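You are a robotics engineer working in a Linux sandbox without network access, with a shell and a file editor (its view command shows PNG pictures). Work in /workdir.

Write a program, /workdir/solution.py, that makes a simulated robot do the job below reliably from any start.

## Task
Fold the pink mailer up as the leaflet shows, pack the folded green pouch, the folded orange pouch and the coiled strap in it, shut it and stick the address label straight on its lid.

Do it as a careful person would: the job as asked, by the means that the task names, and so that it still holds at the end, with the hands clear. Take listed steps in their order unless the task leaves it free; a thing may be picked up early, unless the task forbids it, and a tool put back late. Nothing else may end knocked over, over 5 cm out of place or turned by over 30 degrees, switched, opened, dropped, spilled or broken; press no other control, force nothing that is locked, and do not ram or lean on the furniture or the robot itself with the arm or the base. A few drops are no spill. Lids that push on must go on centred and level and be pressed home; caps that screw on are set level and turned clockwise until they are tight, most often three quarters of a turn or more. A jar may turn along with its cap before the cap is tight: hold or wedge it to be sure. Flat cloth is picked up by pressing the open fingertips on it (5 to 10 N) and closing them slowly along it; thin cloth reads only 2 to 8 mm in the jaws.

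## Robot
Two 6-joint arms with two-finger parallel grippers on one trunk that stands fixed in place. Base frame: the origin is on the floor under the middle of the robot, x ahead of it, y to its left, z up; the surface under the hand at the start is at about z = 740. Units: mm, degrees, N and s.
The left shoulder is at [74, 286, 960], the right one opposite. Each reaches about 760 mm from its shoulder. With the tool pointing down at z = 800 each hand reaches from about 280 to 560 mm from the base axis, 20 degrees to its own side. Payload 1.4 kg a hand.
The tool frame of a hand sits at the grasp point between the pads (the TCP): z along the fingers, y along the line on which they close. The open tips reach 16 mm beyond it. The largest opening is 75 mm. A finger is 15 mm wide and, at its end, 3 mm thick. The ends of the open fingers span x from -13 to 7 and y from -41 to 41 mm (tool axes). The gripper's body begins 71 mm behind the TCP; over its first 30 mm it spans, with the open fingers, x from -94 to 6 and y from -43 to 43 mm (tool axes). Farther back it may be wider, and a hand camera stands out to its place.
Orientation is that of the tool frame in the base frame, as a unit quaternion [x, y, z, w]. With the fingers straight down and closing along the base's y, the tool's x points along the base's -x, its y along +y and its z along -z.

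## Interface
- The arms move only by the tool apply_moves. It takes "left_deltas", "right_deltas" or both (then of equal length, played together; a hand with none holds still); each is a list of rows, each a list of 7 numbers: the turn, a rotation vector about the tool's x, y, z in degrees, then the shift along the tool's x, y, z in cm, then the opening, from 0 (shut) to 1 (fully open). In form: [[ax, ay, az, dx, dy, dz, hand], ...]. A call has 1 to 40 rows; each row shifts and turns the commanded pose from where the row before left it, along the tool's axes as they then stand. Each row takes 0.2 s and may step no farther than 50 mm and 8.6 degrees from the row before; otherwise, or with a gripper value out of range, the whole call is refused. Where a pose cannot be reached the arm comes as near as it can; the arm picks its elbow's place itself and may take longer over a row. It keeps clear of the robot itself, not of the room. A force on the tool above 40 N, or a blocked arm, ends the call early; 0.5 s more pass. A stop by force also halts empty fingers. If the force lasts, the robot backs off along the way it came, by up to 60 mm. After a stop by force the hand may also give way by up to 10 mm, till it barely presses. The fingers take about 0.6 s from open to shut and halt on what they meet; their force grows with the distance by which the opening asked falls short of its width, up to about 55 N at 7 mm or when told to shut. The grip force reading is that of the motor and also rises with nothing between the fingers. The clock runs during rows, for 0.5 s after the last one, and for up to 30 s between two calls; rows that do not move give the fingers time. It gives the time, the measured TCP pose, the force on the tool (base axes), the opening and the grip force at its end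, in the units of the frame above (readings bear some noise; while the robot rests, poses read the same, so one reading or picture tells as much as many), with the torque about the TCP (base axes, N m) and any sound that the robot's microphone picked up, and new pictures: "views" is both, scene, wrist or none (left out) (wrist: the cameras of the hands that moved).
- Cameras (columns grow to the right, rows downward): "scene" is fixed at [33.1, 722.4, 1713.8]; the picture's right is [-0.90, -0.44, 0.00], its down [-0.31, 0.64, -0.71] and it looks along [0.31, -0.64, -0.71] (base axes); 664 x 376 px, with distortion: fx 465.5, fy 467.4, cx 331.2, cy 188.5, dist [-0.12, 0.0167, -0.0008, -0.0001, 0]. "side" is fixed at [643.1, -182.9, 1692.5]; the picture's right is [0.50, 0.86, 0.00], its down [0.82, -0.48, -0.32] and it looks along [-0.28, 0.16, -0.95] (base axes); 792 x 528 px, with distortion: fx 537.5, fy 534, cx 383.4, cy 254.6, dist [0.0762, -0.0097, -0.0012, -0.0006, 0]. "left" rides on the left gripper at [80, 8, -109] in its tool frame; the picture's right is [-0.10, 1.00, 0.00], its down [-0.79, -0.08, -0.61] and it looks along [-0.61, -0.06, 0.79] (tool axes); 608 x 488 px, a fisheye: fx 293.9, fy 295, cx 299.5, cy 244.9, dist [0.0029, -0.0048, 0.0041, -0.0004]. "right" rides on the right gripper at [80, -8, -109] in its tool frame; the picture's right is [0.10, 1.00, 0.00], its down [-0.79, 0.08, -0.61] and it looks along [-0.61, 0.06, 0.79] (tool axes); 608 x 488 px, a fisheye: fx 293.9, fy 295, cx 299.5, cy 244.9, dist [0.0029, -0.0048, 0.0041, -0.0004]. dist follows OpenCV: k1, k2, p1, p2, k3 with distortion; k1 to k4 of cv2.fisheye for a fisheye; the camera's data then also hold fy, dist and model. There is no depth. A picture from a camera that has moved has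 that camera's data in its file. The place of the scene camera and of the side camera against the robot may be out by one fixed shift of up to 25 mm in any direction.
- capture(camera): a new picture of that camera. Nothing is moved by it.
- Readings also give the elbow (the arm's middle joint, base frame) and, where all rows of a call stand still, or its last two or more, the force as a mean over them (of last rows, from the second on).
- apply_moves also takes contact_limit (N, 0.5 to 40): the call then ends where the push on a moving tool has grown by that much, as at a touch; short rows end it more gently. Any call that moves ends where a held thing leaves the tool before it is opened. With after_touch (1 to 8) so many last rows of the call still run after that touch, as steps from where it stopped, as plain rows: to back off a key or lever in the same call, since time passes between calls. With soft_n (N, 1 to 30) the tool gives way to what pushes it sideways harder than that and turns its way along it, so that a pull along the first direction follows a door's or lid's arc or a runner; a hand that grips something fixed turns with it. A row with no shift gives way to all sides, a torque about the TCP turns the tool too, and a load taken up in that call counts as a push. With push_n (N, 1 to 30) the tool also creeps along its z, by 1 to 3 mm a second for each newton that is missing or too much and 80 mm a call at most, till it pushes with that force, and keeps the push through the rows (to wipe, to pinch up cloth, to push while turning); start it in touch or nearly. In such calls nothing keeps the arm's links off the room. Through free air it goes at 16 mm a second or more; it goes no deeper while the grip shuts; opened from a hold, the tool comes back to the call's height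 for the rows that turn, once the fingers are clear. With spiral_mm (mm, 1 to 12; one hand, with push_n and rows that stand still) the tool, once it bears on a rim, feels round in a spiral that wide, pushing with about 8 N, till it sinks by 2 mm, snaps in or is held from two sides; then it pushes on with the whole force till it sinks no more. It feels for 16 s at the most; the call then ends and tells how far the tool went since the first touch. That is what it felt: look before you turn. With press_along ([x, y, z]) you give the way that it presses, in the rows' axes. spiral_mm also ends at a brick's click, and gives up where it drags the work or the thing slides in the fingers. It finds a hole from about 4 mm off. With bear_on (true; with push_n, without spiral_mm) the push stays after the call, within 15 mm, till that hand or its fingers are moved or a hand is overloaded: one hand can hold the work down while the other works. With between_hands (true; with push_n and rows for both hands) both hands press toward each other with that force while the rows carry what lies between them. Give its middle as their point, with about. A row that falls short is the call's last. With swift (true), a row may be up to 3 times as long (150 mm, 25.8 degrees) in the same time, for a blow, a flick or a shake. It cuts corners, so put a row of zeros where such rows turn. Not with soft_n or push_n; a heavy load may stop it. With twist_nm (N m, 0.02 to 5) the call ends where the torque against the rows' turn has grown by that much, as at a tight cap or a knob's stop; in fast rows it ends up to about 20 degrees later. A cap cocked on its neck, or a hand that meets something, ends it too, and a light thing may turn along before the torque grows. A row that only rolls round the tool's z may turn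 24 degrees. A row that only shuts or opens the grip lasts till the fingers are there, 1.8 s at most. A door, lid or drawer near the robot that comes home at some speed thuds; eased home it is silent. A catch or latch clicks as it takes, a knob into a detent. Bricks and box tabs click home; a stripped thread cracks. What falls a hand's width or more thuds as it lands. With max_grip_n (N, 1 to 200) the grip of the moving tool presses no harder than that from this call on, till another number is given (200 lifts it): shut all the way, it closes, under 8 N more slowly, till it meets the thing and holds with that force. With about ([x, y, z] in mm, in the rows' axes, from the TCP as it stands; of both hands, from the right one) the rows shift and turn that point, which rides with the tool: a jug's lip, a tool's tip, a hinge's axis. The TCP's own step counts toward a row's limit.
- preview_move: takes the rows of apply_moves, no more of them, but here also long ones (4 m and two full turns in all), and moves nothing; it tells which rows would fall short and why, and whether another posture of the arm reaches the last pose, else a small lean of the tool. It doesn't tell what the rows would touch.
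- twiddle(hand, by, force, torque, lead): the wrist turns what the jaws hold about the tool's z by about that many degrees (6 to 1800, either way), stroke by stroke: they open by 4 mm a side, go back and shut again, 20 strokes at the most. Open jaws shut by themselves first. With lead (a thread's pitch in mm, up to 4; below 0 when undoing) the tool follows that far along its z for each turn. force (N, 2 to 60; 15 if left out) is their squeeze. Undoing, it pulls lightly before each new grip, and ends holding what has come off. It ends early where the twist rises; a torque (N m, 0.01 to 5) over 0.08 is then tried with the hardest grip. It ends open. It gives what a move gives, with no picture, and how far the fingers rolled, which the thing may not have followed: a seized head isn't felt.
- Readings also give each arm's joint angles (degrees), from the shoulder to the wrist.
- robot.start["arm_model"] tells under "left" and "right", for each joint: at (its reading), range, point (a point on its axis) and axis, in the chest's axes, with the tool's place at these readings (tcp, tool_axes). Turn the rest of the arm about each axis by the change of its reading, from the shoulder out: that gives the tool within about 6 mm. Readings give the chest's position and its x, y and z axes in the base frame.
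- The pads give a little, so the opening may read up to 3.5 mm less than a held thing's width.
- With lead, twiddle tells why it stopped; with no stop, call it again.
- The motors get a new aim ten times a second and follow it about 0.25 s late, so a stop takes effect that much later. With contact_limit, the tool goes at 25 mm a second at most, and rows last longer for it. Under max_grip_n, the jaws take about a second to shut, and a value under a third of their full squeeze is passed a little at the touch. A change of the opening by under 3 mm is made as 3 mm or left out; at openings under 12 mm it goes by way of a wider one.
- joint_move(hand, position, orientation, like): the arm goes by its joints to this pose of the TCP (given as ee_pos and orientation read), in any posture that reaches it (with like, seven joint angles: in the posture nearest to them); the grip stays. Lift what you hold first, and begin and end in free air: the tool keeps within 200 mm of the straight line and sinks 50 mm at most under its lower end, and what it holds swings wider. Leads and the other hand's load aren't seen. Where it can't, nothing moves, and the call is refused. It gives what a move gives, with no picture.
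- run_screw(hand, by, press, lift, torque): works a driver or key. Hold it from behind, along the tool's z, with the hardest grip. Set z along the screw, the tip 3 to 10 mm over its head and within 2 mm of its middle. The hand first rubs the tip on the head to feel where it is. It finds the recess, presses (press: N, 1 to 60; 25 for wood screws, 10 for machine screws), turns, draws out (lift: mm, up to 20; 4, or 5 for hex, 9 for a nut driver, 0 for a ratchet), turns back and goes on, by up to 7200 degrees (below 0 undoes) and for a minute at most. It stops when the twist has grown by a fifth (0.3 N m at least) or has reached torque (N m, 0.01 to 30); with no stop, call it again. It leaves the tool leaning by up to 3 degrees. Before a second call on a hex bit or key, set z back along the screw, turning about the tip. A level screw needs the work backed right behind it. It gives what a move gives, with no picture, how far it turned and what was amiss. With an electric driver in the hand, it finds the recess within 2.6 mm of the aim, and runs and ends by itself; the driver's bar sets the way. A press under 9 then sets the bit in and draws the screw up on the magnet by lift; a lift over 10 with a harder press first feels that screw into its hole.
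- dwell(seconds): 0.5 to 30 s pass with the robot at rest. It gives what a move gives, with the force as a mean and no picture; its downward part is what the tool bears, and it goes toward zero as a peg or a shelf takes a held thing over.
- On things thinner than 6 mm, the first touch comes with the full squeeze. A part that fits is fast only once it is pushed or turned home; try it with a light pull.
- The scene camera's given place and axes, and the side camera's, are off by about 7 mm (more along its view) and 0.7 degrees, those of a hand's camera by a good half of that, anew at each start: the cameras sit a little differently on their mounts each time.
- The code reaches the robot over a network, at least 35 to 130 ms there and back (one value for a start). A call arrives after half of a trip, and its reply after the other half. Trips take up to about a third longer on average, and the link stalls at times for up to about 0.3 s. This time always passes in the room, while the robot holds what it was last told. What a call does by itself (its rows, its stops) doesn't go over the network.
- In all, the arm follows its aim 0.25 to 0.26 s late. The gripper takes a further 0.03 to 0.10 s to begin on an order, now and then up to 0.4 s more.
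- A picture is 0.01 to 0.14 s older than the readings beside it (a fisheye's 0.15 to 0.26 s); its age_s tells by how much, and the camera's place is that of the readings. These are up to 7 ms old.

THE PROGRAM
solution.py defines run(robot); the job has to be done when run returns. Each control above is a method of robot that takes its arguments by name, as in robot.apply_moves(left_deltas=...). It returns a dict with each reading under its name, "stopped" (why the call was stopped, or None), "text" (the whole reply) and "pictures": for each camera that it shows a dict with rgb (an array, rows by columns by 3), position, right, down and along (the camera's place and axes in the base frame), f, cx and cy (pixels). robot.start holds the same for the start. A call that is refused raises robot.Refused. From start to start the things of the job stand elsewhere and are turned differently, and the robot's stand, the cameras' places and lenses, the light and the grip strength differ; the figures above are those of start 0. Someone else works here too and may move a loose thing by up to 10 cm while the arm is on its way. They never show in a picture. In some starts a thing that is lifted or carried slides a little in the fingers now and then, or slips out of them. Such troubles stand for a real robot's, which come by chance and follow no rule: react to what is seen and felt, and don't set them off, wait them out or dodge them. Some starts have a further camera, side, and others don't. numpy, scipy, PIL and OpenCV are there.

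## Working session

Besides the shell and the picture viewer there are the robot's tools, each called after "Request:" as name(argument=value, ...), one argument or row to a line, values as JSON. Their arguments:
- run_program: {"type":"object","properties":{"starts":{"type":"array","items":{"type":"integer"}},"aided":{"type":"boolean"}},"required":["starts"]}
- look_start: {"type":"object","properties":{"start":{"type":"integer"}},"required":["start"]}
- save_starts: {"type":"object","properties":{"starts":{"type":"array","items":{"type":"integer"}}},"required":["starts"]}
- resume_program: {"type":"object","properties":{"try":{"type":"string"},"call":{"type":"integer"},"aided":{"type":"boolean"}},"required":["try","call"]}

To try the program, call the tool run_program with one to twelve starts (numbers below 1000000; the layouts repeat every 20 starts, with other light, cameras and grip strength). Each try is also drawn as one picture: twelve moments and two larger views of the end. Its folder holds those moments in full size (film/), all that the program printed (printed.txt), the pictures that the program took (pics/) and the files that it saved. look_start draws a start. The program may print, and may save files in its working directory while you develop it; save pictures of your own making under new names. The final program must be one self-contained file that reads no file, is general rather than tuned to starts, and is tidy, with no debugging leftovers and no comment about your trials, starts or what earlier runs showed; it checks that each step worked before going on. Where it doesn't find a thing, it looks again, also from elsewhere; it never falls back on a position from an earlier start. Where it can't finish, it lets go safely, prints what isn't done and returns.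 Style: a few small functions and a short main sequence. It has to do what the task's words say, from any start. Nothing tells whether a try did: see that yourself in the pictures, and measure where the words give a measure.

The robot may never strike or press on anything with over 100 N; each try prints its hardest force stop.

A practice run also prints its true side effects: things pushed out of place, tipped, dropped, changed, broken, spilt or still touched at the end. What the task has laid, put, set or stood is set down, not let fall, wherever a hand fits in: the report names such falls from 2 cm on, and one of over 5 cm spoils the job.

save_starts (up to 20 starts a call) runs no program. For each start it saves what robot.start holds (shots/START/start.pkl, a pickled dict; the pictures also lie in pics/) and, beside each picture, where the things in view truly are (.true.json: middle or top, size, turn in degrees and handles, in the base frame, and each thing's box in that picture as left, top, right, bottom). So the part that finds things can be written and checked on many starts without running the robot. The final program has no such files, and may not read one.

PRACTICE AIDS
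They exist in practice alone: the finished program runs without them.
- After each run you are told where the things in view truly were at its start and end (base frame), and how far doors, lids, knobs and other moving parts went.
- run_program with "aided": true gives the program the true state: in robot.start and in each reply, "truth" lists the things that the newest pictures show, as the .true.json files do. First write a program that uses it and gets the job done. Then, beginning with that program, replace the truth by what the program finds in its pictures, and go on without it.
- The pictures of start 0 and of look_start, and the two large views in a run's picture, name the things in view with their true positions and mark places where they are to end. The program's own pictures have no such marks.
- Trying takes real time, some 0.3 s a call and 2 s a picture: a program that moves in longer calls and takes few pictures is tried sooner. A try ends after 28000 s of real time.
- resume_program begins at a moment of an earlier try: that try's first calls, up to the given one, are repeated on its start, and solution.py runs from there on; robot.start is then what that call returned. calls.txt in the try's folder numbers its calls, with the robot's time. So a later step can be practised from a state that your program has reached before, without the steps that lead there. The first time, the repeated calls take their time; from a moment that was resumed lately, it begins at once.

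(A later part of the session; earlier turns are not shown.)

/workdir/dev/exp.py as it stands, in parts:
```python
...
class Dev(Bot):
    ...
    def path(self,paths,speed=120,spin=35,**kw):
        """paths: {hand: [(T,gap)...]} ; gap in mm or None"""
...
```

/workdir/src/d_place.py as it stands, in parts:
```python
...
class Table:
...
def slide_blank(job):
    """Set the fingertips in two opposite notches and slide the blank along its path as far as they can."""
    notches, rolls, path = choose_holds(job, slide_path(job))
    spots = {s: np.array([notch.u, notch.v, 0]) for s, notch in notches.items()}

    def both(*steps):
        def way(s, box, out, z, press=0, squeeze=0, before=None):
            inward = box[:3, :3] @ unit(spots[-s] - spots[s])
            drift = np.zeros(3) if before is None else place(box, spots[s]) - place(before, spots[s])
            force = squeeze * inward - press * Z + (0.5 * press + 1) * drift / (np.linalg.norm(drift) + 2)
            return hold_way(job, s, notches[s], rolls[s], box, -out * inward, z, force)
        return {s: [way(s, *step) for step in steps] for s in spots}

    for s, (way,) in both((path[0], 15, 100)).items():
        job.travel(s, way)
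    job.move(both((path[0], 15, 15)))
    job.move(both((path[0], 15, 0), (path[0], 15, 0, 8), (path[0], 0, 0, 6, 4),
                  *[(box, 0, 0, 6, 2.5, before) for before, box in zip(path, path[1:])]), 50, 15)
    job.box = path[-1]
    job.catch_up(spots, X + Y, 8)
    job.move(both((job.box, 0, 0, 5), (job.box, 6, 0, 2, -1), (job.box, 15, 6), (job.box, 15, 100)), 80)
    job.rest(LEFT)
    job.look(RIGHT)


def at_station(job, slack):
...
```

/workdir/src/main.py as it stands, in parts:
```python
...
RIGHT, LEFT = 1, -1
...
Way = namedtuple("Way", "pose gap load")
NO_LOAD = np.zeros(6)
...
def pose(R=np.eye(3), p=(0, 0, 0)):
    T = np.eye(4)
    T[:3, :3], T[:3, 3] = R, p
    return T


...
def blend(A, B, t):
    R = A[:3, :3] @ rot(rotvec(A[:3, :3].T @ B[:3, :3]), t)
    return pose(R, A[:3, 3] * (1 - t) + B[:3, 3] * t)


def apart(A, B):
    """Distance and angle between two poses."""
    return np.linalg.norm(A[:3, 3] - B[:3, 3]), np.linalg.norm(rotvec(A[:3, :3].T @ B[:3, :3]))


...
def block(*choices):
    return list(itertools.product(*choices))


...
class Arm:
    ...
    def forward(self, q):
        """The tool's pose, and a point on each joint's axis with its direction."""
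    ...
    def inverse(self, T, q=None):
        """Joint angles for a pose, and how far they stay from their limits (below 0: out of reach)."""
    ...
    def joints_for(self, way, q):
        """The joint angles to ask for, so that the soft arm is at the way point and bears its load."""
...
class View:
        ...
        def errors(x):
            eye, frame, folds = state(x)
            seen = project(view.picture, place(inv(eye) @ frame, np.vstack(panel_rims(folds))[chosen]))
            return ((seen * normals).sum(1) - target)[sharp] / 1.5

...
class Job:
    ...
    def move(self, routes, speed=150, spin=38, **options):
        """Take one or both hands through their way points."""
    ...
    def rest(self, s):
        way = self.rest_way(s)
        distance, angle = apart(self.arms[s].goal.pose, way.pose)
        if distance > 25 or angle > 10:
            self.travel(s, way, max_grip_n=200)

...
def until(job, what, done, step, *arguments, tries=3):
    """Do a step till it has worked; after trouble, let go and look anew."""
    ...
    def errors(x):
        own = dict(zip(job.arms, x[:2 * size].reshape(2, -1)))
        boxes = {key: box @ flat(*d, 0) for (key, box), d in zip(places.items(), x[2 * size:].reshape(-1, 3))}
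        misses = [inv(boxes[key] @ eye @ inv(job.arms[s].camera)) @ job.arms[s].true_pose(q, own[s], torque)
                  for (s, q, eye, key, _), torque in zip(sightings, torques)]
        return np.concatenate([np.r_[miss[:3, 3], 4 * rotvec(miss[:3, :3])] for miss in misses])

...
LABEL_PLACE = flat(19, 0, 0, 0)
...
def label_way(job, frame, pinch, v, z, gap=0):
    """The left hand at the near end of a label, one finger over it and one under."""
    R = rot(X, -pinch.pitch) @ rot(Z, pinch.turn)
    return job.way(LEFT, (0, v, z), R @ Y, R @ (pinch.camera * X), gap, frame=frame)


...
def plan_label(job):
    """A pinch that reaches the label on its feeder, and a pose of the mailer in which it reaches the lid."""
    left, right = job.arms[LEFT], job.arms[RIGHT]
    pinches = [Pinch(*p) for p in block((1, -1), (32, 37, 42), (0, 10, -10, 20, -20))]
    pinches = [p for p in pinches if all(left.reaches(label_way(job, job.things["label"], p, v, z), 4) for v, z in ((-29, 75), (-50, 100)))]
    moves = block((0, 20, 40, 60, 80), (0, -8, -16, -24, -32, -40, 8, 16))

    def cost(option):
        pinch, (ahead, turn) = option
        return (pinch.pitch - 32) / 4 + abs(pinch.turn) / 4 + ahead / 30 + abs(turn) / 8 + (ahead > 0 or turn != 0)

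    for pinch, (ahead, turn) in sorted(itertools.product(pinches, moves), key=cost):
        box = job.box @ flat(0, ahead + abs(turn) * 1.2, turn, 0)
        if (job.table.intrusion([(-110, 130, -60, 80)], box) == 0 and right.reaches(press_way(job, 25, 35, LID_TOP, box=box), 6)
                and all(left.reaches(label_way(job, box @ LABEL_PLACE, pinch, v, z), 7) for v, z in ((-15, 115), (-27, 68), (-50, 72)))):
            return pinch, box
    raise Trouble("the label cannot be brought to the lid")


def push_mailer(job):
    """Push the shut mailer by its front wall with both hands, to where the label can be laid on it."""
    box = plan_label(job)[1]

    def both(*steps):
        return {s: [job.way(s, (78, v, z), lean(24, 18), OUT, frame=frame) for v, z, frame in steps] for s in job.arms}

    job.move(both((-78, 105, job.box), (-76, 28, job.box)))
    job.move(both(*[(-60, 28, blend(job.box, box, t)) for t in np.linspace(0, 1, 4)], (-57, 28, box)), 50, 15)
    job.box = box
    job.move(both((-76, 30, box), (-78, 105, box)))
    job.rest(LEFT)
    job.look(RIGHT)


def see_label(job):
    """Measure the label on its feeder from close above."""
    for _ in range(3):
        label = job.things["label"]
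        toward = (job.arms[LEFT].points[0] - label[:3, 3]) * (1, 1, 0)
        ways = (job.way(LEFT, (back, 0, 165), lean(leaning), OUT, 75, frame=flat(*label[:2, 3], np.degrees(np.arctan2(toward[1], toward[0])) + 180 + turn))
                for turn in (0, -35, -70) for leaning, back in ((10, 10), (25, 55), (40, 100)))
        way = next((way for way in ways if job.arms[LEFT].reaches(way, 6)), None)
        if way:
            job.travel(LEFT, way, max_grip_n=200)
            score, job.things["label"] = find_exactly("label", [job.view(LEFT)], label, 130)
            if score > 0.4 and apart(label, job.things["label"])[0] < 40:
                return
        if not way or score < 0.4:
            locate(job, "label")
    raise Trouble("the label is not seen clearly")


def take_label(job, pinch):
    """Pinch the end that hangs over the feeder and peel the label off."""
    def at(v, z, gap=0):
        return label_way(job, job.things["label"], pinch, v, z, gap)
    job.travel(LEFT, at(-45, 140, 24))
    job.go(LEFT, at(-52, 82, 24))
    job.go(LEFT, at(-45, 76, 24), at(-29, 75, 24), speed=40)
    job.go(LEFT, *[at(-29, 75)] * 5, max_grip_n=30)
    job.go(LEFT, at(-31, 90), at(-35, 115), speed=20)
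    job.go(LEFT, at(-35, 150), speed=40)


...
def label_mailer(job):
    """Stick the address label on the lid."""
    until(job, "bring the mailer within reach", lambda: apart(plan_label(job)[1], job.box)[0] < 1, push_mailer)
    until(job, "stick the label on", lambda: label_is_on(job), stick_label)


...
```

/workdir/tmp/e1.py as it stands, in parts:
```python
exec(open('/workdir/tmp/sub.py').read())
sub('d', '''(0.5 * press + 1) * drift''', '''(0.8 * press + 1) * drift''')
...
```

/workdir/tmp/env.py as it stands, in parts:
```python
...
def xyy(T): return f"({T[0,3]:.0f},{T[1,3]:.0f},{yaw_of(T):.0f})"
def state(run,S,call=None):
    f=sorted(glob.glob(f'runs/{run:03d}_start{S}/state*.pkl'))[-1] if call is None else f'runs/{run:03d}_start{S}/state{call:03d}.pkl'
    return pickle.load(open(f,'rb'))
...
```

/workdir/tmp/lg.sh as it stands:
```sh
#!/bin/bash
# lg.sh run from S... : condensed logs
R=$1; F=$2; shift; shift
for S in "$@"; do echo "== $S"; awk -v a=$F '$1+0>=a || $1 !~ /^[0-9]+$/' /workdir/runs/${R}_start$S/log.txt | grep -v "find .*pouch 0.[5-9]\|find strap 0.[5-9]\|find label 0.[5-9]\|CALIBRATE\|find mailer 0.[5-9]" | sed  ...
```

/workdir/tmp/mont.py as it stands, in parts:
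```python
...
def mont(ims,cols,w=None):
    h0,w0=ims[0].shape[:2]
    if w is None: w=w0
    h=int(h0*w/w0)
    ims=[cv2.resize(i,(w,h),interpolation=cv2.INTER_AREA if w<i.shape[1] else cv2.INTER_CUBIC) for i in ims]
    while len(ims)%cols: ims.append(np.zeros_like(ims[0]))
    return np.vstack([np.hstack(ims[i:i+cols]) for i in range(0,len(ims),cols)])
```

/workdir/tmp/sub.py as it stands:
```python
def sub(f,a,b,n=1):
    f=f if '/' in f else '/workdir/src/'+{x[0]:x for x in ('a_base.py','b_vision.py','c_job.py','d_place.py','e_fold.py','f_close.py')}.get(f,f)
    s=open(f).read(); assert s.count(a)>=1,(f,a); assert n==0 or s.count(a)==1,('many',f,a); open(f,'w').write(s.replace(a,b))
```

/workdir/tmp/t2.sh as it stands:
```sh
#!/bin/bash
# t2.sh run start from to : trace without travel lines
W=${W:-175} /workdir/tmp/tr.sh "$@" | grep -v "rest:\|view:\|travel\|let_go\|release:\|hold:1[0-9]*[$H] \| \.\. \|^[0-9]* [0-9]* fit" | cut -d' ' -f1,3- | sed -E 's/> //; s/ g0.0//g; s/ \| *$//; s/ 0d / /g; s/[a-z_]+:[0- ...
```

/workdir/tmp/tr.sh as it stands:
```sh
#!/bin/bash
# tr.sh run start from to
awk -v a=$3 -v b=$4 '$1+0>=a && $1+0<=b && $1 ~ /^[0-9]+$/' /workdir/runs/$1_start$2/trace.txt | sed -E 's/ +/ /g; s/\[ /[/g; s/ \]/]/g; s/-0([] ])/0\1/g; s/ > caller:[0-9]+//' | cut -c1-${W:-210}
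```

View /workdir/tmp/o.png

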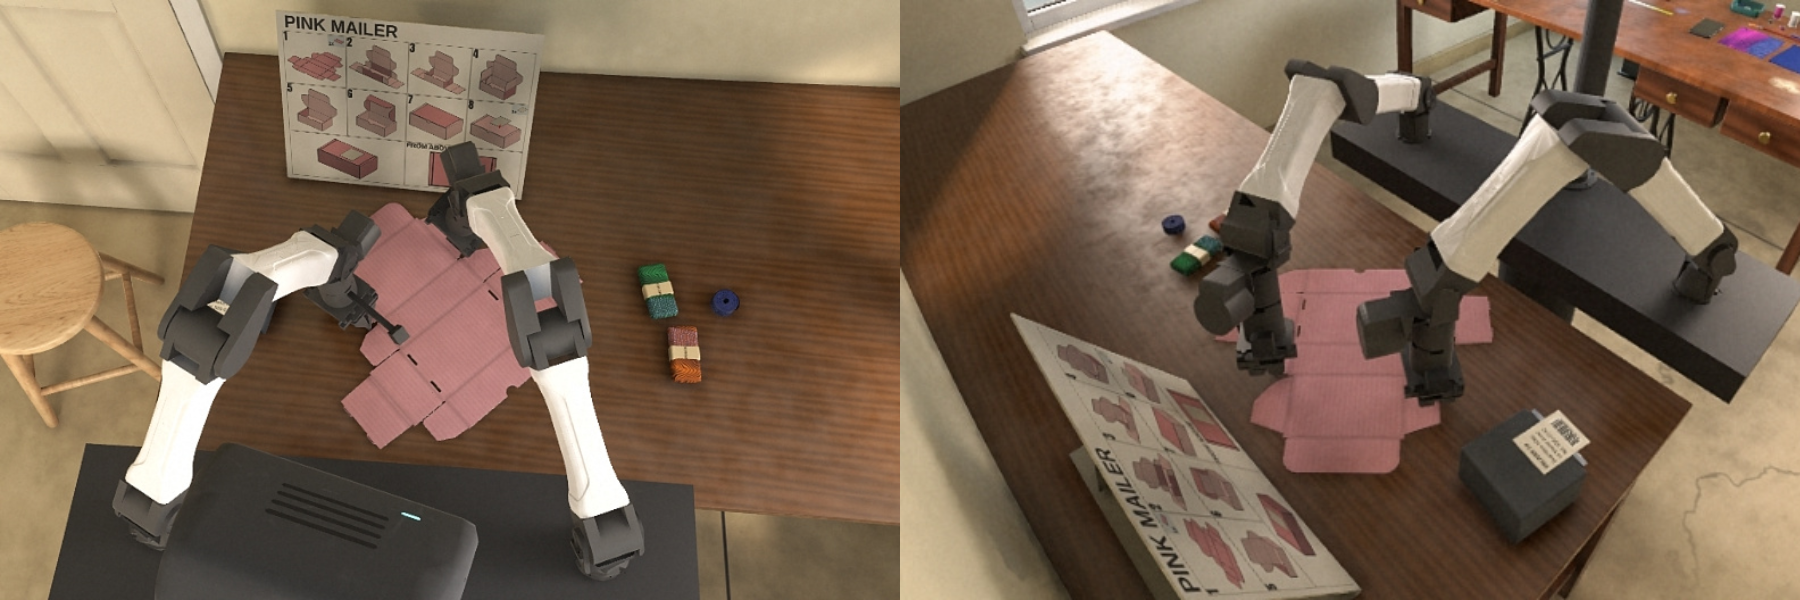

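```bash
cd /workdir; cat > tmp/lab.py <<'EOF'
import sys,glob,pickle,re,cv2
sys.path.insert(0,'/workdir/tmp'); from mont import mont
ims=[]
for d in sorted(glob.glob(f'/workdir/runs/{sys.argv[1]}_start*')):
    log=open(d+'/log.txt').read().split('\n')
    L=[l for l in log if 'find label' in l and int(l.split()[0])>450]
    if len(L)<2: continue
    f=d+f'/v{int(L[-2].split()[0]):03d}_right.jpg'
    im=cv2.imread(f).copy(); cv2.putText(im,d[-2:],(5,25),0,0.9,(0,0,255),2); ims.append(im)
cv2.imwrite('/workdir/tmp/o.png',mont(ims[:6],3,520))
EOF
python tmp/lab.py 105
```

```text
(no output)
```

View /workdir/tmp/o.png

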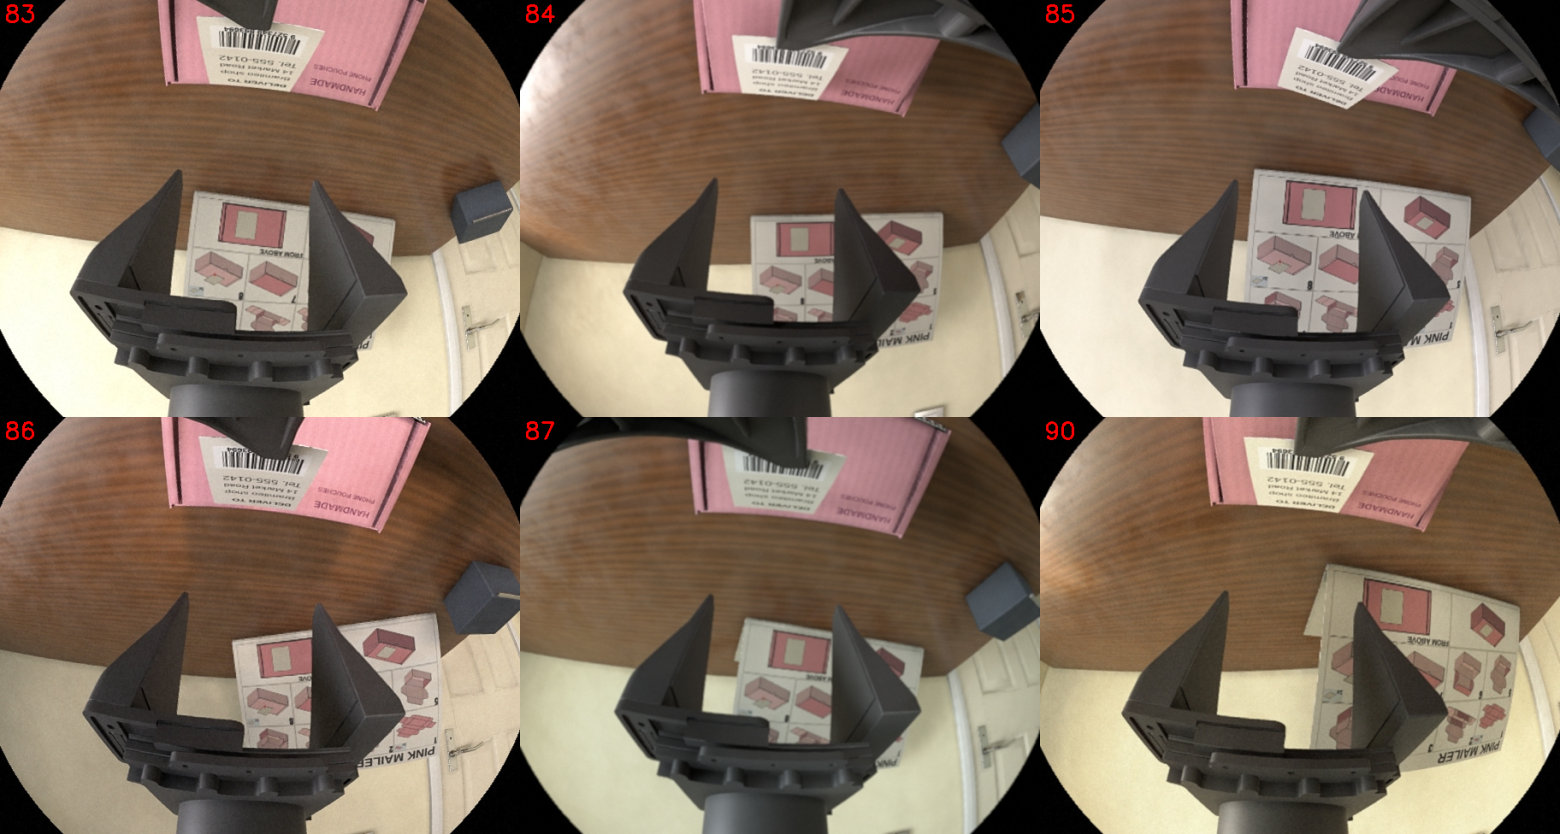

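```bash
cd /workdir; cat src/a_base.py | sed -n 130,340p; cat tmp/env.py; grep -n "^60[4-9]\|^61[0-9]\|^620" runs/105_start85/trace.txt | cut -c1-250; ls runs/105_start85/state* | tail -4
```

```text
        weighted = J.T / (1 + ((now + J @ change) / (tolerance * widen)) ** 2) ** 2
        change = -np.linalg.solve(weighted @ J + np.diag(sigma ** -2.0), weighted @ now + (x - prior) / sigma ** 2)
    return x + change, now + J @ change


# ---------------------------------------------------------------- the mailer

def mirrored(half):
    return half + [(-u, v) for u, v in half[::-1]]


def mailer_panels():
    """Each panel of the flat blank: its parent, a point on its crease, the crease's axis, its corners."""
    ear = [(92.4, 59.5), (140, 59.5), (144, 63.5), (144, 99.5), (120, 113), (92.4, 115)]
    wing = [(85, 121), (97.5, 123.5), (109, 131), (120, 142.5), (135.7, 165), (135.7, 202), (85, 220)]
    panels = {
        "base": (None, (0, 0), X, rectangle(-95.7, 95.7, -56.6, 56.6)),
        "front": ("base", (0, -56.6), -X, mirrored([(3, -107), (7, -109.5), (10, -116.6), (93.5, -116.6), (93.5, -56.6)])),
        "back": ("base", (0, 56.6), X, rectangle(-93.5, 93.5, 56.6, 117.3)),
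        "lid": ("back", (0, 117.3), X, rectangle(-85, 85, 117.3, 227.1)),
        "tuck": ("lid", (0, 227.1), X, mirrored([(80, 227.1), (80, 260), (78, 269), (74, 275.5), (68, 279.5), (60, 281)])),
    }
    for s in (RIGHT, LEFT):
        for name, parent, crease, corners in (
                ("outer", "base", 95.7, rectangle(95.7, 156.8, -57.6, 57.6)),
                ("top", ("outer", s), 156.8, rectangle(156.8, 163.6, -53, 53)),
                ("inner", ("top", s), 163.6, [(163.6, -53), (222, -50.3), (222, 50.3), (163.6, 53)]),
                ("front ear", "front", 92.4, [(u, -v) for u, v in ear]),
                ("back ear", "back", 92.4, ear),
                ("wing", "lid", 85, wing)):
            panels[name, s] = (parent, (s * crease, 0), -s * Y, [(s * u, v) for u, v in corners])
    return panels


PANELS = mailer_panels()
RIMS = {name: rim(panel[3], 8, CARD / 2) for name, panel in PANELS.items()}
CREASES = list(PANELS)[1:]
FLAT = dict.fromkeys(CREASES, 0.0)
SPANS = {"front": (0, 98), "back": (0, 98), "lid": (-25, 92), "tuck": (0, 125), **{(name, s): span for s in (RIGHT, LEFT) for name, span in (
    ("outer", (0, 92)), ("top", (0, 95)), ("inner", (0, 110)), ("front ear", (-50, 92)), ("back ear", (-50, 92)), ("wing", (0, 110)))}}
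WALL = {FRONT: "front", BACK: "back"}
WALL_FOOT = np.array([56.6, CARD / 2])
LID_HINGE = np.array([56.6, 62.1])
LID_LENGTH = 109.8


def panel_frames(angles):
    frames = {"base": np.eye(4)}
    for name in CREASES:
        parent, (u, v), axis, _ = PANELS[name]
        frames[name] = frames[parent]
        if angles[name]:
            frames[name] = frames[parent] @ hinge(np.array([u, v, CARD / 2]), axis, angles[name])
    return frames


def panel_rims(angles):
    frames = panel_frames(angles)
    return [place(frames[name], RIMS[name]) for name in PANELS]


# ---------------------------------------------------------------- the arms

JOINTS = [0, 1, 3, 4, 5, 6]
LEAST_ELBOW = 15.0
GIVE = 57.3 / np.array([72, 72, 68, 10.3, 10.5, 10])
LINK_MASS = np.array([1.3, 1.0, 0.4, 0.35, 0.7])
# An arm's errors: joint offsets, tool pose, base pose, sag of five joints under their own weight.
ERROR_MEAN = np.r_[np.zeros(18), 0.05, 0, 0.6, 0.5, 0]
ERROR_SIGMA = np.array([2.0] * 6 + [3] * 3 + [0.5] * 3 + [3] * 3 + [1] * 3 + [0.1, 0.1, 0.5, 0.5, 0.5])


def read_pose(reading, name):
    q = unit(reading[name + "_orientation"])
    K = np.cross(np.eye(3), q[:3])
    return pose(np.eye(3) + 2 * q[3] * K + 2 * K @ K, reading[name + "_ee_pos"])


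def camera_pose(picture):
    u, _, v = np.linalg.svd(np.column_stack([picture["right"], picture["down"], picture["along"]]))
    return pose(u @ v, picture["position"])


def block(*choices):
    return list(itertools.product(*choices))


def hand_parts(gap):
    """Convex parts of a hand in its tool frame; the camera comes last."""
    parts = []
    for s in (1, -1):
        ends = [block((-7, 7), (s * gap / 2, s * (gap / 2 + 3)), (16,)),
                block((-33, 7), (s * gap / 2, s * (gap / 2 + 7)), (-9,)),
                block((-94, 7), (s * gap / 2, s * (gap / 2 + 28)), (-50, -70))]
        parts += [ends[0] + ends[1], ends[1] + ends[2]]
    return parts + [block((-94, 7), (-50, 50), (-62, -105)), block((-80, -8), (-40, 40), (-105, -200)),
                    block((0, 105), (-25, 25), (-100, -135))]


class Arm:
    """One arm's kinematics, its errors as far as they are known, and what it was last told."""

    def __init__(self, start, side):
        self.side, self.name = side, "right" if side == RIGHT else "left"
        model = start["arm_model"][self.name]
        chest = pose(np.array(start["chest axes"]).T, start["chest position"])
        self.zero, self.limits = np.array(model["at"])[JOINTS], np.array(model["range"])[JOINTS]
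        self.limits[2, 0] = LEAST_ELBOW
        self.points = place(chest, np.array(model["point"])[JOINTS])
        self.axes = np.array([unit(chest[:3, :3] @ model["axis"][j]) for j in JOINTS])
        self.tool = self.command = read_pose(start, self.name)
        self.mount = self.camera = inv(self.tool) @ camera_pose(start["pictures"][self.name])
        self.errors = ERROR_MEAN
        self.joints, self.astray = self.zero, False
        self.gap = min(75.0, start[self.name + "_finger_gap"])
        self.goal = Way(self.true_pose(), self.gap, NO_LOAD)

    def forward(self, q):
        """The tool's pose, and a point on each joint's axis with its direction."""
        T, points, axes = np.eye(4), [], []
        for point, axis, angle in zip(self.points, self.axes, q - self.zero):
            points.append(place(T, point))
            axes.append(T[:3, :3] @ axis)
            T = T @ hinge(point, axis, angle)
        return T @ self.tool, np.array(points), np.array(axes)

    def inverse(self, T, q=None):
        """Joint angles for a pose, and how far they stay from their limits (below 0: out of reach)."""
        if q is None:
            wrist = place(T, (-44, 0, -166)) - self.points[0]
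            q = np.array([self.side * np.degrees(np.arctan2(wrist[1], wrist[0])), 30, 90, 50, 90, 0])
            q[5] = self.side * rotvec(self.forward(q)[0][:3, :3].T @ T[:3, :3])[2]
        weight = np.array([1, 1, 1, 3, 3, 3.0])
        for _ in range(25):
            now, points, axes = self.forward(q)
            error = np.r_[T[:3, 3] - now[:3, 3], rotvec(T[:3, :3] @ now[:3, :3].T)] * weight
            if np.abs(error).max() < 0.05:
                break
            J = np.vstack([np.radians(np.cross(axes, now[:3, 3] - points)).T, axes.T]) * weight[:, None]
            step = np.linalg.solve(J.T @ J + 0.05 * np.eye(6), J.T @ error)
            if q[2] < LEAST_ELBOW - 7 and step[2] < 0:
                J[:, 2] = 0
                step = np.linalg.solve(J.T @ J + 0.05 * np.eye(6), J.T @ error)
            q = q + step * min(1, 20 / np.abs(step).max())
            q[2] = max(q[2], LEAST_ELBOW - 8)
        margin = np.minimum(q - self.limits[:, 0], self.limits[:, 1] - q).min()
        return q, margin if np.abs(error).max() < 1 else -99

    def weight_torques(self, q):
        T, points, axes = self.forward(q)
        centres = np.vstack([(points[1:4] + points[2:5]) / 2, points[5], place(T, (-40, 0, -100))])
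        levers = np.array([LINK_MASS[j:] @ (centres[j:] - points[j + 1]) for j in range(5)]) / 1000
        return np.r_[0, (axes[1:] * np.cross(levers, -9.81 * Z)).sum(1)]

    @staticmethod
    def base_error(errors):
        centre = pose(p=(350, 0, TABLE))
        return centre @ nudge(errors[12:18]) @ inv(centre)

    def true_pose(self, q=None, errors=None, torques=None):
        """Where the tool really is when the joints read q."""
        q = self.joints if q is None else q
        errors = self.errors if errors is None else errors
        torques = self.weight_torques(q) if torques is None else torques
        bent = q + errors[:6] + np.r_[0, errors[18:]] * torques
        return self.base_error(errors) @ self.forward(bent)[0] @ nudge(errors[6:12])

    def joints_for(self, way, q):
        """The joint angles to ask for, so that the soft arm is at the way point and bears its load."""
        bent = self.inverse(inv(self.base_error(self.errors)) @ way.pose @ inv(nudge(self.errors[6:12])), q)[0]
        q = bent - self.errors[:6]
        q = q - np.r_[0, self.errors[18:]] * self.weight_torques(q)
        if way.load.any():
            _, points, axes = self.forward(bent)
            levers = np.cross(axes, way.pose[:3, 3] - points)
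            give = GIVE * (levers @ way.load[:3] / 1000 + axes @ way.load[3:])
            shift, turn = np.linalg.norm(np.radians(give) @ levers), np.linalg.norm(give @ axes)
            q = q + give / max(1, np.abs(give).max() / 12.8, shift / 120, turn / 26)
        return q

    def nearest(self, q):
        """The pose of these joint angles; beyond their limits, the most like it with the fingertips in place."""
        want, (low, high) = self.forward(q)[0], (self.limits + (1.5, -1.5)).T
        free, q = (low < q) & (q < high), np.clip(q, low, high)
        for _ in range(0 if free.all() else 5):
            now, points, axes = self.forward(q)
            error = np.r_[place(want, TIP) - place(now, TIP), 0.3 * rotvec(want[:3, :3] @ now[:3, :3].T)]
            J = np.vstack([np.radians(np.cross(axes, place(now, TIP) - points)).T, 0.3 * axes.T]) * free
            q = np.clip(q + np.linalg.solve(J.T @ J + 0.02 * np.eye(6), J.T @ error), low, high)
        return self.forward(q)[0]

    def reaches(self, way, margin=8, tight=False):
        """Whether the hand can take this way point; unless tight, well clear of the trunk and with the elbow bent."""
        x, _, z = place(way.pose, np.vstack(hand_parts(way.gap))).T
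        q, room = self.inverse(way.pose)
        return (x > np.where(z < 855, 146 if tight else 168, 125)).all() and room > margin and (tight or q[2] > 33)

    def solids(self, gap):
        """Convex parts of the hand, the wrist and the forearm, where they are now."""
        T = self.true_pose()
        _, points, _ = self.forward(self.joints)
        cube = np.array(block((-1, 1), (-1, 1), (-1, 1)))
        links = [np.vstack([a + 42 * cube, b + 42 * cube])
                 for a, b in ((points[2], points[3]), (points[3], place(T, (-44, 0, -175))))]
        return links + [place(T, part) for part in hand_parts(gap)]

import sys,os,pickle,glob,json,types,time
sys.path.insert(0,'/workdir/tmp'); from mont import mont
os.chdir('/workdir'); _src=''.join(open(f).read() for f in sorted(glob.glob('src/[a-f]_*.py')))
exec(compile(_src,'main','exec'))
np.set_printoptions(precision=1,suppress=True,linewidth=200)
_m=sys.modules['sol']=types.ModuleType('sol'); _m.__dict__.update(globals())
def xyy(T): return f"({T[0,3]:.0f},{T[1,3]:.0f},{yaw_of(T):.0f})"
def state(run,S,call=None):
    f=sorted(glob.glob(f'runs/{run:03d}_start{S}/state*.pkl'))[-1] if call is None else f'runs/{run:03d}_start{S}/state{call:03d}.pkl'
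    return pickle.load(open(f,'rb'))
def loadview(f):
    d=pickle.load(open(f[:-4]+'.pkl','rb')); p=dict(d['picture'],rgb=cv2.imread(f[:-4]+'.jpg')[...,::-1].copy()); v=View(p,d['camera'])
    v.clear=np.unpackbits(d['clear'])[:v.clear.size].reshape(v.clear.shape); return v,d
def overlay(v,box,ang,cam=None):
    im=v.picture['rgb'][...,::-1].copy(); im[v.clear==0]=im[v.clear==0]//4*3; c0=v.camera
    if cam is not None: v.camera=cam
    ch,px,n,b=outline_points(v,box,ang); v.camera=c0
    for p in px+n*b[:,None]: cv2.circle(im,tuple(np.int32(p*16)),20,(0,255,0),-1,cv2.LINE_AA,4)
    return im
def surveyed(run,S):
    fs=sorted(glob.glob(f'runs/{run:03d}_start{S}/state*.pkl')); job=pickle.load(open(fs[2],'rb'))[0]; n=int(fs[2][-7:-4])
    V=[loadview(f)[0] for f in sorted(glob.glob(f'runs/{run:03d}_start{S}/v*.jpg')) if 41<int(f.split('/v')[-1][:3])<=n]
    job.table=Table(V+[v for v,_ in job.views],job.box,job.things); return job
690:604 1076   > take_label:2052 | l [-386 -67 149] e[-1 0 -1] 0d F[-1 1 -1] g0.3 | 
691:605 1078   > stick_label:2080>travel:755 | r [171 58 173] e[ 1 -2 -1] 0d F[-1 1 -1] g74.9 | 
692:606 1081   > stick_label:2081>travel:755 | l [ 15 -14 152] e[-4 1 2] 13d F[-4 -2 -0] g0.2 | 
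693:607 1082   > stick_label:2082 | l [ 16 -13 128] e[-3 2 3] 13d F[-2 -1 1] g0.2 | 
694:608  1084  .. label_in_hand:2061 ['right hand out of reach, approached as far as the arm can: row 6 (row 6: the arm would meet the other arm; short by 15.0 mm and 0.0 degrees)']
695:608 1084   > label_in_hand:2061 | r [ 35 61 174] e[16 1 -1] 0d F[ 2 -2 -1] g74.9 | 
696:610  1086  .. label_in_hand:2061 ['right hand out of reach, approached as far as the arm can: row 1 (row 1: the arm would meet the other arm; short by 16.0 mm and 0.0 degrees)']
697:610 1086   > label_in_hand:2061 | r [ 35 61 174] e[16 1 -0] 0d F[-0 -1 -1] g74.9 | 
698:612  1087  .. view:788>wait:781 ['right hand out of reach, approached as far as the arm can: row 1 (row 1: the arm would meet the other arm; short by 16.0 mm and 0.0 degrees)']
699:612 1087   > view:788>wait:781 | r [ 35 61 174] e[16 1 -0] 0d F[ 0 -1 -0] g74.9 | 
700:614  1089  .. view:788>wait:781 ['right hand out of reach, approached as far as the arm can: row 1 (row 1: the arm would meet the other arm; short by 16.0 mm and 0.0 degrees)']
701:614 1089   > view:788>wait:781 | r [ 35 61 174] e[16 1 -0] 0d F[1 0 1] g74.9 | 
702:616  1090  find label 0.35 (378,-127,-99) err(28,-59,4)
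703:617 1092   > label_in_hand:2064 | r [170 60 173] e[-0 -0 -2] 0d F[-1 1 0] g74.9 | 
704:618 1095   > stick_label:2085>travel:755 | r [130 39 110] e[-0 -1 -0] 0d F[ 0 -3 -0] g0.0 | 
705:619 1096   > stick_label:2086 | l [ 14 -18 114] e[-4 3 6] 20d F[0 0 1] g0.2 | 
706:620 1100   > stick_label:2087 | l [ 18 -26 85] e[-1 8 17] 21d F[-1 0 2] g0.2 | tuck=99 lid=78 box=(427, -92, -91, 0)
runs/105_start85/state584.pkl
runs/105_start85/state595.pkl
runs/105_start85/state639.pkl
runs/105_start85/state641.pkl
```

```bash
cd /workdir; cat > tmp/q.py <<'EOF'
exec(open('/workdir/tmp/env.py').read())
job,stage,truth=state(105,85,595)
job2=state(105,85,639)[0]; job.things=job2.things
L=job.arms[LEFT]
print(L.limits.T, L.errors[:6])
pinch,box=plan_label(job); print(pinch,xyy(box),xyy(job.box))
for v,z in ((-45,140),(-29,75),(-35,150)):
    w=label_way(job,job.things['label'],pinch,v,z); q,m=L.inverse(w.pose); print('feeder',q,m,L.joints_for(w,q))
qs=L.joints_for(w,q)
for v,z in ((-15,150),(-15,125),(-15,115),(-27,68),(-50,72)):
    w2=label_way(job,job.box@LABEL_PLACE,pinch,v,z); q,m=L.inverse(w2.pose); print('lid',q,m,L.joints_for(w2,q))
w2=label_way(job,job.box@LABEL_PLACE,pinch,-15,150)
start,end=L.inverse(w.pose,qs)[0],L.inverse(w2.pose)[0]
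between=[pose(L.forward(start+(end-start)*t)[0][:3,:3],blend(w.pose,w2.pose,t)[:3,3]) for t in ((1/3,2/3) if apart(w.pose,w2.pose)[1]>60 else ())]
print(apart(w.pose,w2.pose))
a=w.pose; q=qs
for b in between+[w2.pose]:
    for t in np.linspace(0.1,1,10):
        q=L.joints_for(Way(blend(a,b,t),0,NO_LOAD),q); print(q)
    a=b
EOF
python tmp/q.py
```

```text
[[-148.  -88.   15.  -88.    2. -118.]
 [ 173.  118.  175.   88.  178.  118.]] [ 3.5 -1.2  0.8 -3.5  1.4 -0.7]
Pinch(camera=-1, pitch=37, turn=0) (443,-108,-117) (415,-106,-93)
feeder [-19.6 -17.7 164.6 -15.   64.5  69. ] 10.431142490426453 [-21.7 -15.4 163.  -12.4  64.   70.5]
feeder [-17.1  12.2 167.5 -48.6  66.4  70.8] 7.46691667364118 [-19.4  13.5 165.9 -45.   65.7  72.2]
feeder [-18.  -17.8 161.7 -12.6  65.7  70.2] 13.25044786932824 [-20.1 -15.4 160.1  -9.9  65.2  71.7]
lid [ 62.2  31.7 101.5  12.5 133.1 135. ] -17.03583378678715 [ 58.2  33.1  99.3  15.8 131.3 135.3]
lid [ 62.2  34.5 103.4   7.7 133.1 135. ] -17.03431314041751 [ 58.3  35.9 101.2  11.2 131.3 135.3]
lid [ 62.2  35.8 104.    5.9 133.1 135. ] -17.033568838325124 [ 58.3  37.1 101.8   9.3 131.3 135.4]
lid [ 63.7  41.5 107.2  -1.9 133.9 136.7] -18.666747141619965 [ 59.8  42.7 105.1   1.6 132.1 137. ]
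lid [ 66.5  39.3 109.6   0.2 135.4 140.1] -22.052229251561585 [ 62.5  40.5 107.6   3.7 133.6 140.3]
(np.float64(409.49465722736113), np.float64(9.68121431646743))
[ -7.2 -17.2 162.1 -13.   75.9  81. ]
[  5.9 -16.  161.7 -15.   87.1  89.7]
[ 17.9 -12.1 159.2 -15.9  97.4  97.6]
[ 28.   -6.7 154.6 -15.2 106.1 104.8]
[ 36.2  -0.5 148.5 -12.9 113.1 111.2]
[ 42.8   5.9 140.9  -9.2 118.6 117. ]
[ 47.9  12.3 132.3  -4.3 122.9 122.2]
[ 52.1  19.  122.5   1.5 126.3 126.9]
[ 55.5  25.8 111.6   8.2 129.1 131.3]
[ 58.2  33.1  99.3  15.8 131.3 135.3]
```

```bash
cd /workdir; python - <<'EOF'
exec(open('/workdir/tmp/sub.py').read())
sub('f','''    moves = block((0, 20, 40, 60, 80), (0, -8, -16, -24, -32, -40, 8, 16))

    def cost(option):
        pinch, (ahead, turn) = option
        return (pinch.pitch - 32) / 4 + abs(pinch.turn) / 4 + ahead / 30 + abs(turn) / 8 + (ahead > 0 or turn != 0)
''','''    moves = block((0, 20, 40, 60, 80), (0, -8, -16, -24, -32, -40, 8, 16))
    bother = 10 if "pushed" in job.done else 1

    def cost(option):
        pinch, (ahead, turn) = option
        return (pinch.pitch - 32) / 4 + abs(pinch.turn) / 4 + ahead / 30 + abs(turn) / 8 + bother * (ahead > 0 or turn != 0)
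''')
sub('f','''    job.move(both((-78, 105, job.box), (-76, 28, job.box)))
''','''    job.rest(LEFT)
    job.done.add("pushed")
    job.move(both((-78, 105, job.box), (-76, 28, job.box)))
''')
sub('f','''def take_label(job, pinch):''','''def label_in_reach(job):
    see_label(job)
    return apart(plan_label(job)[1], job.box)[0] < 1


def take_label(job, pinch):''')
sub('f','''    see_label(job)
    pinch, _ = plan_label(job)
''','''    until(job, "bring the mailer within reach", lambda: label_in_reach(job), push_mailer)
    pinch, _ = plan_label(job)
''')
sub('f','''    until(job, "bring the mailer within reach", lambda: apart(plan_label(job)[1], job.box)[0] < 1, push_mailer)
    until(job, "stick''','''    until(job, "stick''')
EOF
W=190 bash tmp/lg.sh 105 240 97; W=210 bash tmp/t2.sh 105 97 280 372
```

```text
== 97
241 370 look (406,1,-90) err(-16,6,3) front=45 Lbe=-21
241 370 BEND_FRONT -> (408,4,-94) err(-17,3,2) front=87 Rfe=-25[-8] Lfe=-8
258 403 FOLD_EARS 1 -> (406,3,-95) err(-17,1,1) front=83 Rfe=1[-8] Rbe=-20 Lfe=-5
280 446 look (409,3,-96) err(-17,4,0) front=78 back=78 Rfe=86 Rbe=86[81] Lfe=0[-8]
280 446 DRAG
283 450 TROUBLE the front wall is not between the fingers
292 458 look (408,4,-96) err(-17,3,0)
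292 458 DRAG
295 462 TROUBLE the front wall is not between the fingers
304 469 look (406,4,-95) err(-17,1,1) front=76
304 469 FOLD_EARS -1 -> (408,3,-94) err(-16,3,2) Rfe=85
326 513 look (407,1,-94) err(-14,2,2) front=77 back=73 Rfe=86 Rbe=85[81] Lfe=86 Lbe=86
326 513 ROLL_SIDE -1
326 513 PROP_SIDE -1 -> (406,1,-94) err(-14,1,2) Lout=41 Ltop=2 Linn=8[11]
364 586 SEAT_SIDE -1
371 599 .. seat_side:1725 ['stopped in row 5 (left hand): the arm was blocked']
371 599 TROUBLE stopped in row 5 (left hand): the arm was blocked
371 599 TROUBLE stopped in row 5 (left hand): the arm was blocked
383 614 look (407,-3,-88) err(-15,3,2) front=89 back=84 Rbe=85 Lout=55[52] Ltop=45[34] Linn=62[70] Lwing=0[7]
383 614 ROLL_SIDE -1
390 629 SEAT_SIDE -1 -> (408,-0,-87) err(-18,3,3) back=89 Lout=52 Ltop=46[38]
405 655 ROLL_SIDE -1
412 669 SEAT_SIDE -1
413 672 .. seat_side:1717 ['stopped in row 11 (left hand): the held thing left the tool']
432 701 look (409,-2,-88) err(-19,3,3) front=92 Ltop=46[35] Linn=62[71] Lfe=84[87]
432 701 ROLL_SIDE -1
439 716 SEAT_SIDE -1
440 718 .. seat_side:1717 ['stopped in row 11 (right hand): the force on the tool passed its limit at 40 N']
440 718 TROUBLE stopped in row 11 (right hand): the force on the tool passed its limit at 40 N
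440 718 TROUBLE stopped in row 11 (right hand): the force on the tool passed its limit at 40 N
452 733 look (405,-26,-85) err(-17,4,2) front=83 Rinn=10 Rbe=50 Lout=74[52] Ltop=19[26]
456 735 END cpu 14 (405,-26,-85) err(-17,4,2)

280 look (409,3,-96) err(-17,4,0) front=78 back=78 Rfe=86 Rbe=86[81] Lfe=0[-8]
280 DRAG
282 grab:1322 | l [-58 -51 46] e[-2 6 4] 1d F[1 4 1] g29.9
283 grab:1323 | l [-58 -51 46] e[-2 5 4] 1d F[1 1 0]
283 TROUBLE the front wall is not between the fingers
292 look (408,4,-96) err(-17,3,0)
292 DRAG
294 grab:1322 | l [-56 -52 46] e[0 5 4] 1d F[0 0 1] g29.9 | front=73
295 grab:1323 | l [-56 -54 44] e[0 3 2] 1d F[0 -1 1]
295 TROUBLE the front wall is not between the fingers
304 look (406,4,-95) err(-17,1,1) front=76
304 FOLD_EARS -1
306 look (408,3,-94) err(-16,3,2) Rfe=85
308 hold:1309 | r [37 -14 17] e[-1 2 3] F[0 -1 1]
309 hold:1310 | r [43 -21 1] e[5 -5 -1] 1d F[2 -1 25]
311 fold_ear:1584 | l [-129 95 9] e[0 0 -1] F[0 5 -2]
312 fold_ear:1586 | l [-112 27 24] e[1 -3 -3] 1d F[-1 4 -3] | Lbe=67 back=82
313 fold_ear:1586 | l [-61 42 30] e[1 4 5] 2d F[-1 -1 -2] | Lbe=152 back=72
314 wait:781 | l [-61 43 30] e[1 4 5] 2d F[-2 -1 0] | Lbe=153
315 fold_ear:1590 | l [-143 31 85] e[-1 -3 -5] 1d F[1 -2 -2] | Lbe=85
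317 fold_ear:1584 | l [-136 -96 10] e[0 -2 0] F[1 -1 3]
318 fold_ear:1586 | l [-118 -23 33] e[3 3 3] 1d F[-1 -3 0] | Lfe=62 front=83
319 fold_ear:1586 | l [-62 -45 22] e[0 -6 -3] 2d F[-1 1 0] | Lfe=156 front=77
320 wait:781 | l [-62 -46 22] e[0 -6 -3] 2d F[-2 2 0]
321 fold_ear:1590 | l [-146 -40 89] e[0 -1 -1] F[0 3 -1] | front=76 Lfe=87
326 look (407,1,-94) err(-14,2,2) front=77 back=73 Rfe=86 Rbe=85[81] Lfe=86 Lbe=86
326 ROLL_SIDE -1
326 PROP_SIDE -1
328 hold:1309 | r [15 -3 17] e[-1 0 2] F[2 -1 0]
329 hold:1310 | r [20 -8 1] e[4 -5 -1] 1d F[1 -1 25]
331 prop_side:1651 | l [-207 0 30] e[1 2 3] 1d F[0 0 2] g45.2
332 prop_side:1652 | l [-200 -2 13] e[0 0 1] 1d F[-3 -3 2] g45.2 | Ltop=0
333 prop_side:1653 | l [-147 3 93] e[-4 0 -3] 1d F[-1 0 -1] g45.2 | Linn=25 Ltop=13 Lout=33 box=(404, -13, -96, 0)
334 prop_side:1655 | l [-60 2 119] e[0 -1 0] 1d F[-2 -2 0] g45.2 | Linn=18 Ltop=7 Lout=89 Lfe=89
335 prop_side:1656 | l [-161 1 134] e[0 -1 -3] 1d F[1 2 -1] g45.2 | Linn=11 Ltop=1 Lfe=87
340 look (406,1,-94) err(-14,1,2) Lout=41 Ltop=2 Linn=8[11]
342 hold:1309 | r [43 -16 18] e[-1 0 3] F[1 0 1] | Rtop=0.4 Linn=11.3 Ltop=1.4
343 hold:1310 | r [48 -21 1] e[4 -5 -2] 1d F[0 -1 24] | Rinn=9.2
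345 true_up_walls:1621 | l [-123 114 111] e[-2 -1 -2] 1d F[-1 6 -1]
346 true_up_walls:1624 | l [-122 57 124] e[-1 0 -3] F[0 7 -2] | Lwing=7 back=92 Lbe=88
347 true_up_walls:1625 | l [-196 33 140] e[-1 1 -4] F[-1 3 0] | Lwing=1 lid=1
349 true_up_walls:1627 | l [-72 -88 38] e[-2 -2 1] F[0 -1 1]
350 true_up_walls:1628 | l [-70 -58 47] e[0 -1 1] 1d F[-1 -2 0] | Lfe=88 front=92
351 true_up_walls:1629 | l [-72 -96 129] e[-2 -1 -2] F[0 0 -1] | front=85 Lfe=87
353 raise_side:1684 | l [-183 27 67] e[-1 -1 -3] 1d F[-2 2 -1] | Lout=40.6
354 raise_side:1685 | l [-122 51 96] e[-40 23 -11] 9d F[-12 2 1] | Linn=5.2 Ltop=-0.4 Lwing=2 Rout=0.4 Lout=67.1 Lbe=89 box=(413, -22, -103, 0)
355 raise_side:1687 | r [52 -16 2] e[8 0 -1] 2d F[1 -1 24] | l [-123 50 76] e[-24 22 6] 7d F[-7 -1 3] g14.3 | Linn=3.7 Ltop=-1.5 Lout=68.2 Rout=0.7 box=(414, -25, -104, 0)
356 catch_up:777 | l [-123 50 75] e[-23 22 6] 7d F[-6 0 4] g14.3 | Linn=3 Ltop=-2 Lout=68 Rout=1
357 catch_up:777 | l [-123 50 75] e[-24 22 5] 6d F[-6 2 5] g14.6
358 catch_up:777 | l [-123 50 74] e[-23 22 4] 7d F[-6 3 5] g14.6
359 catch_up:777 | l [-123 50 73] e[-24 22 3] 7d F[-6 2 7] g14.6 | Linn=4
360 raise_side:1689 | r [50 -14 3] e[6 2 1] 1d F[8 0 23] | l [-89 28 64] e[8 0 -2] 1d F[-3 3 4] g21.8 | Ltop=19.7 Linn=14.4 Lout=92.4 Lfe=122 front=84 Lbe=101 Rout=0.7 Lwing=7
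361 raise_side:1690 | r [50 -14 3] e[6 2 1] 1d F[8 1 23] | l [-90 27 62] e[3 -1 0] 1d F[-4 3 7] g25.2 | Ltop=21.7 Linn=14.2 Lfe=123
362 raise_side:1691 | r [55 -17 1] e[11 -1 -2] 2d F[0 0 25] | l [-92 27 58] e[-4 -1 4] 1d F[-4 -2 14] g30.3 | Ltop=37.4 Lout=92.6 Linn=12.0 Lfe=125 Lbe=102
363 raise_side:1692 | r [54 -17 1] e[10 -1 -1] 2d F[2 1 26] | l [-95 44 57] e[-13 16 9] 4d F[-4 -2 6] g42.2 | Ltop=40.0 Lout=92.2 Lbe=100 Linn=10.5 Lfe=119 box=(414, -25, -105, 0)
364 raise_side:1694 | r [55 -17 1] e[11 -1 -1] 2d F[1 0 24] | l [-82 43 55] e[-7 15 12] 4d F[-2 -1 5] g56.1 | Ltop=62.5 Lout=91.6 Linn=19.5 Lbe=98 Lfe=108 front=85
364 SEAT_SIDE -1
365 seat_side:1717 | r [54 -17 1] e[10 -1 -1] 2d F[2 0 26] | l [-70 43 31] e[10 13 13] 5d F[-1 1 2] g35.0 | Linn=87.4 Lout=89.8 Ltop=60.7 Lbe=92 Lfe=90 front=84 back=79
366 seat_side:1719 | r [50 -13 4] e[6 3 1] 1d F[2 -2 11] | Linn=87.9 Ltop=60.6 box=(414, -25, -104, 0)
367 seat_side:1721 | l [-84 39 29] e[9 9 11] 4d F[0 -1 2] g8.8 | Linn=119.6 Lout=90.3 Ltop=60.0 Lbe=90 Rout=0.4 back=80 box=(413, -25, -102, 0)
368 seat_side:1723 | l [-84 37 25] e[9 7 12] 4d F[0 -3 16] g8.5 | Linn=119.9 Lout=90.4 Ltop=59.6 back=81 box=(414, -25, -102, 0)
369 seat_side:1725 | l [-84 36 24] e[9 6 11] 4d F[0 -3 16] g9.5 | Linn=119.1 Ltop=60.5
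370 seat_side:1725 | l [-84 36 17] e[9 6 4] 3d F[1 -1 15] g10.2 | Linn=118.5 Ltop=61.2
371 .. seat_side:1725 ['stopped in row 5 (left hand): the arm was blocked; the commanded pose is now the measured one']
371 seat_side:1725 | l [-82 42 23] e[11 12 10] 5d F[0 0 1] g9.2 | Lout=90.3 Linn=117.8 Ltop=61.9 back=82 box=(422, -28, -98, 2)
371 TROUBLE stopped in row 5 (left hand): the arm was blocked; the commanded pose is now the measured one
371 TROUBLE stopped in row 5 (left hand): the arm was blocked; the commanded pose is now the measured one
```

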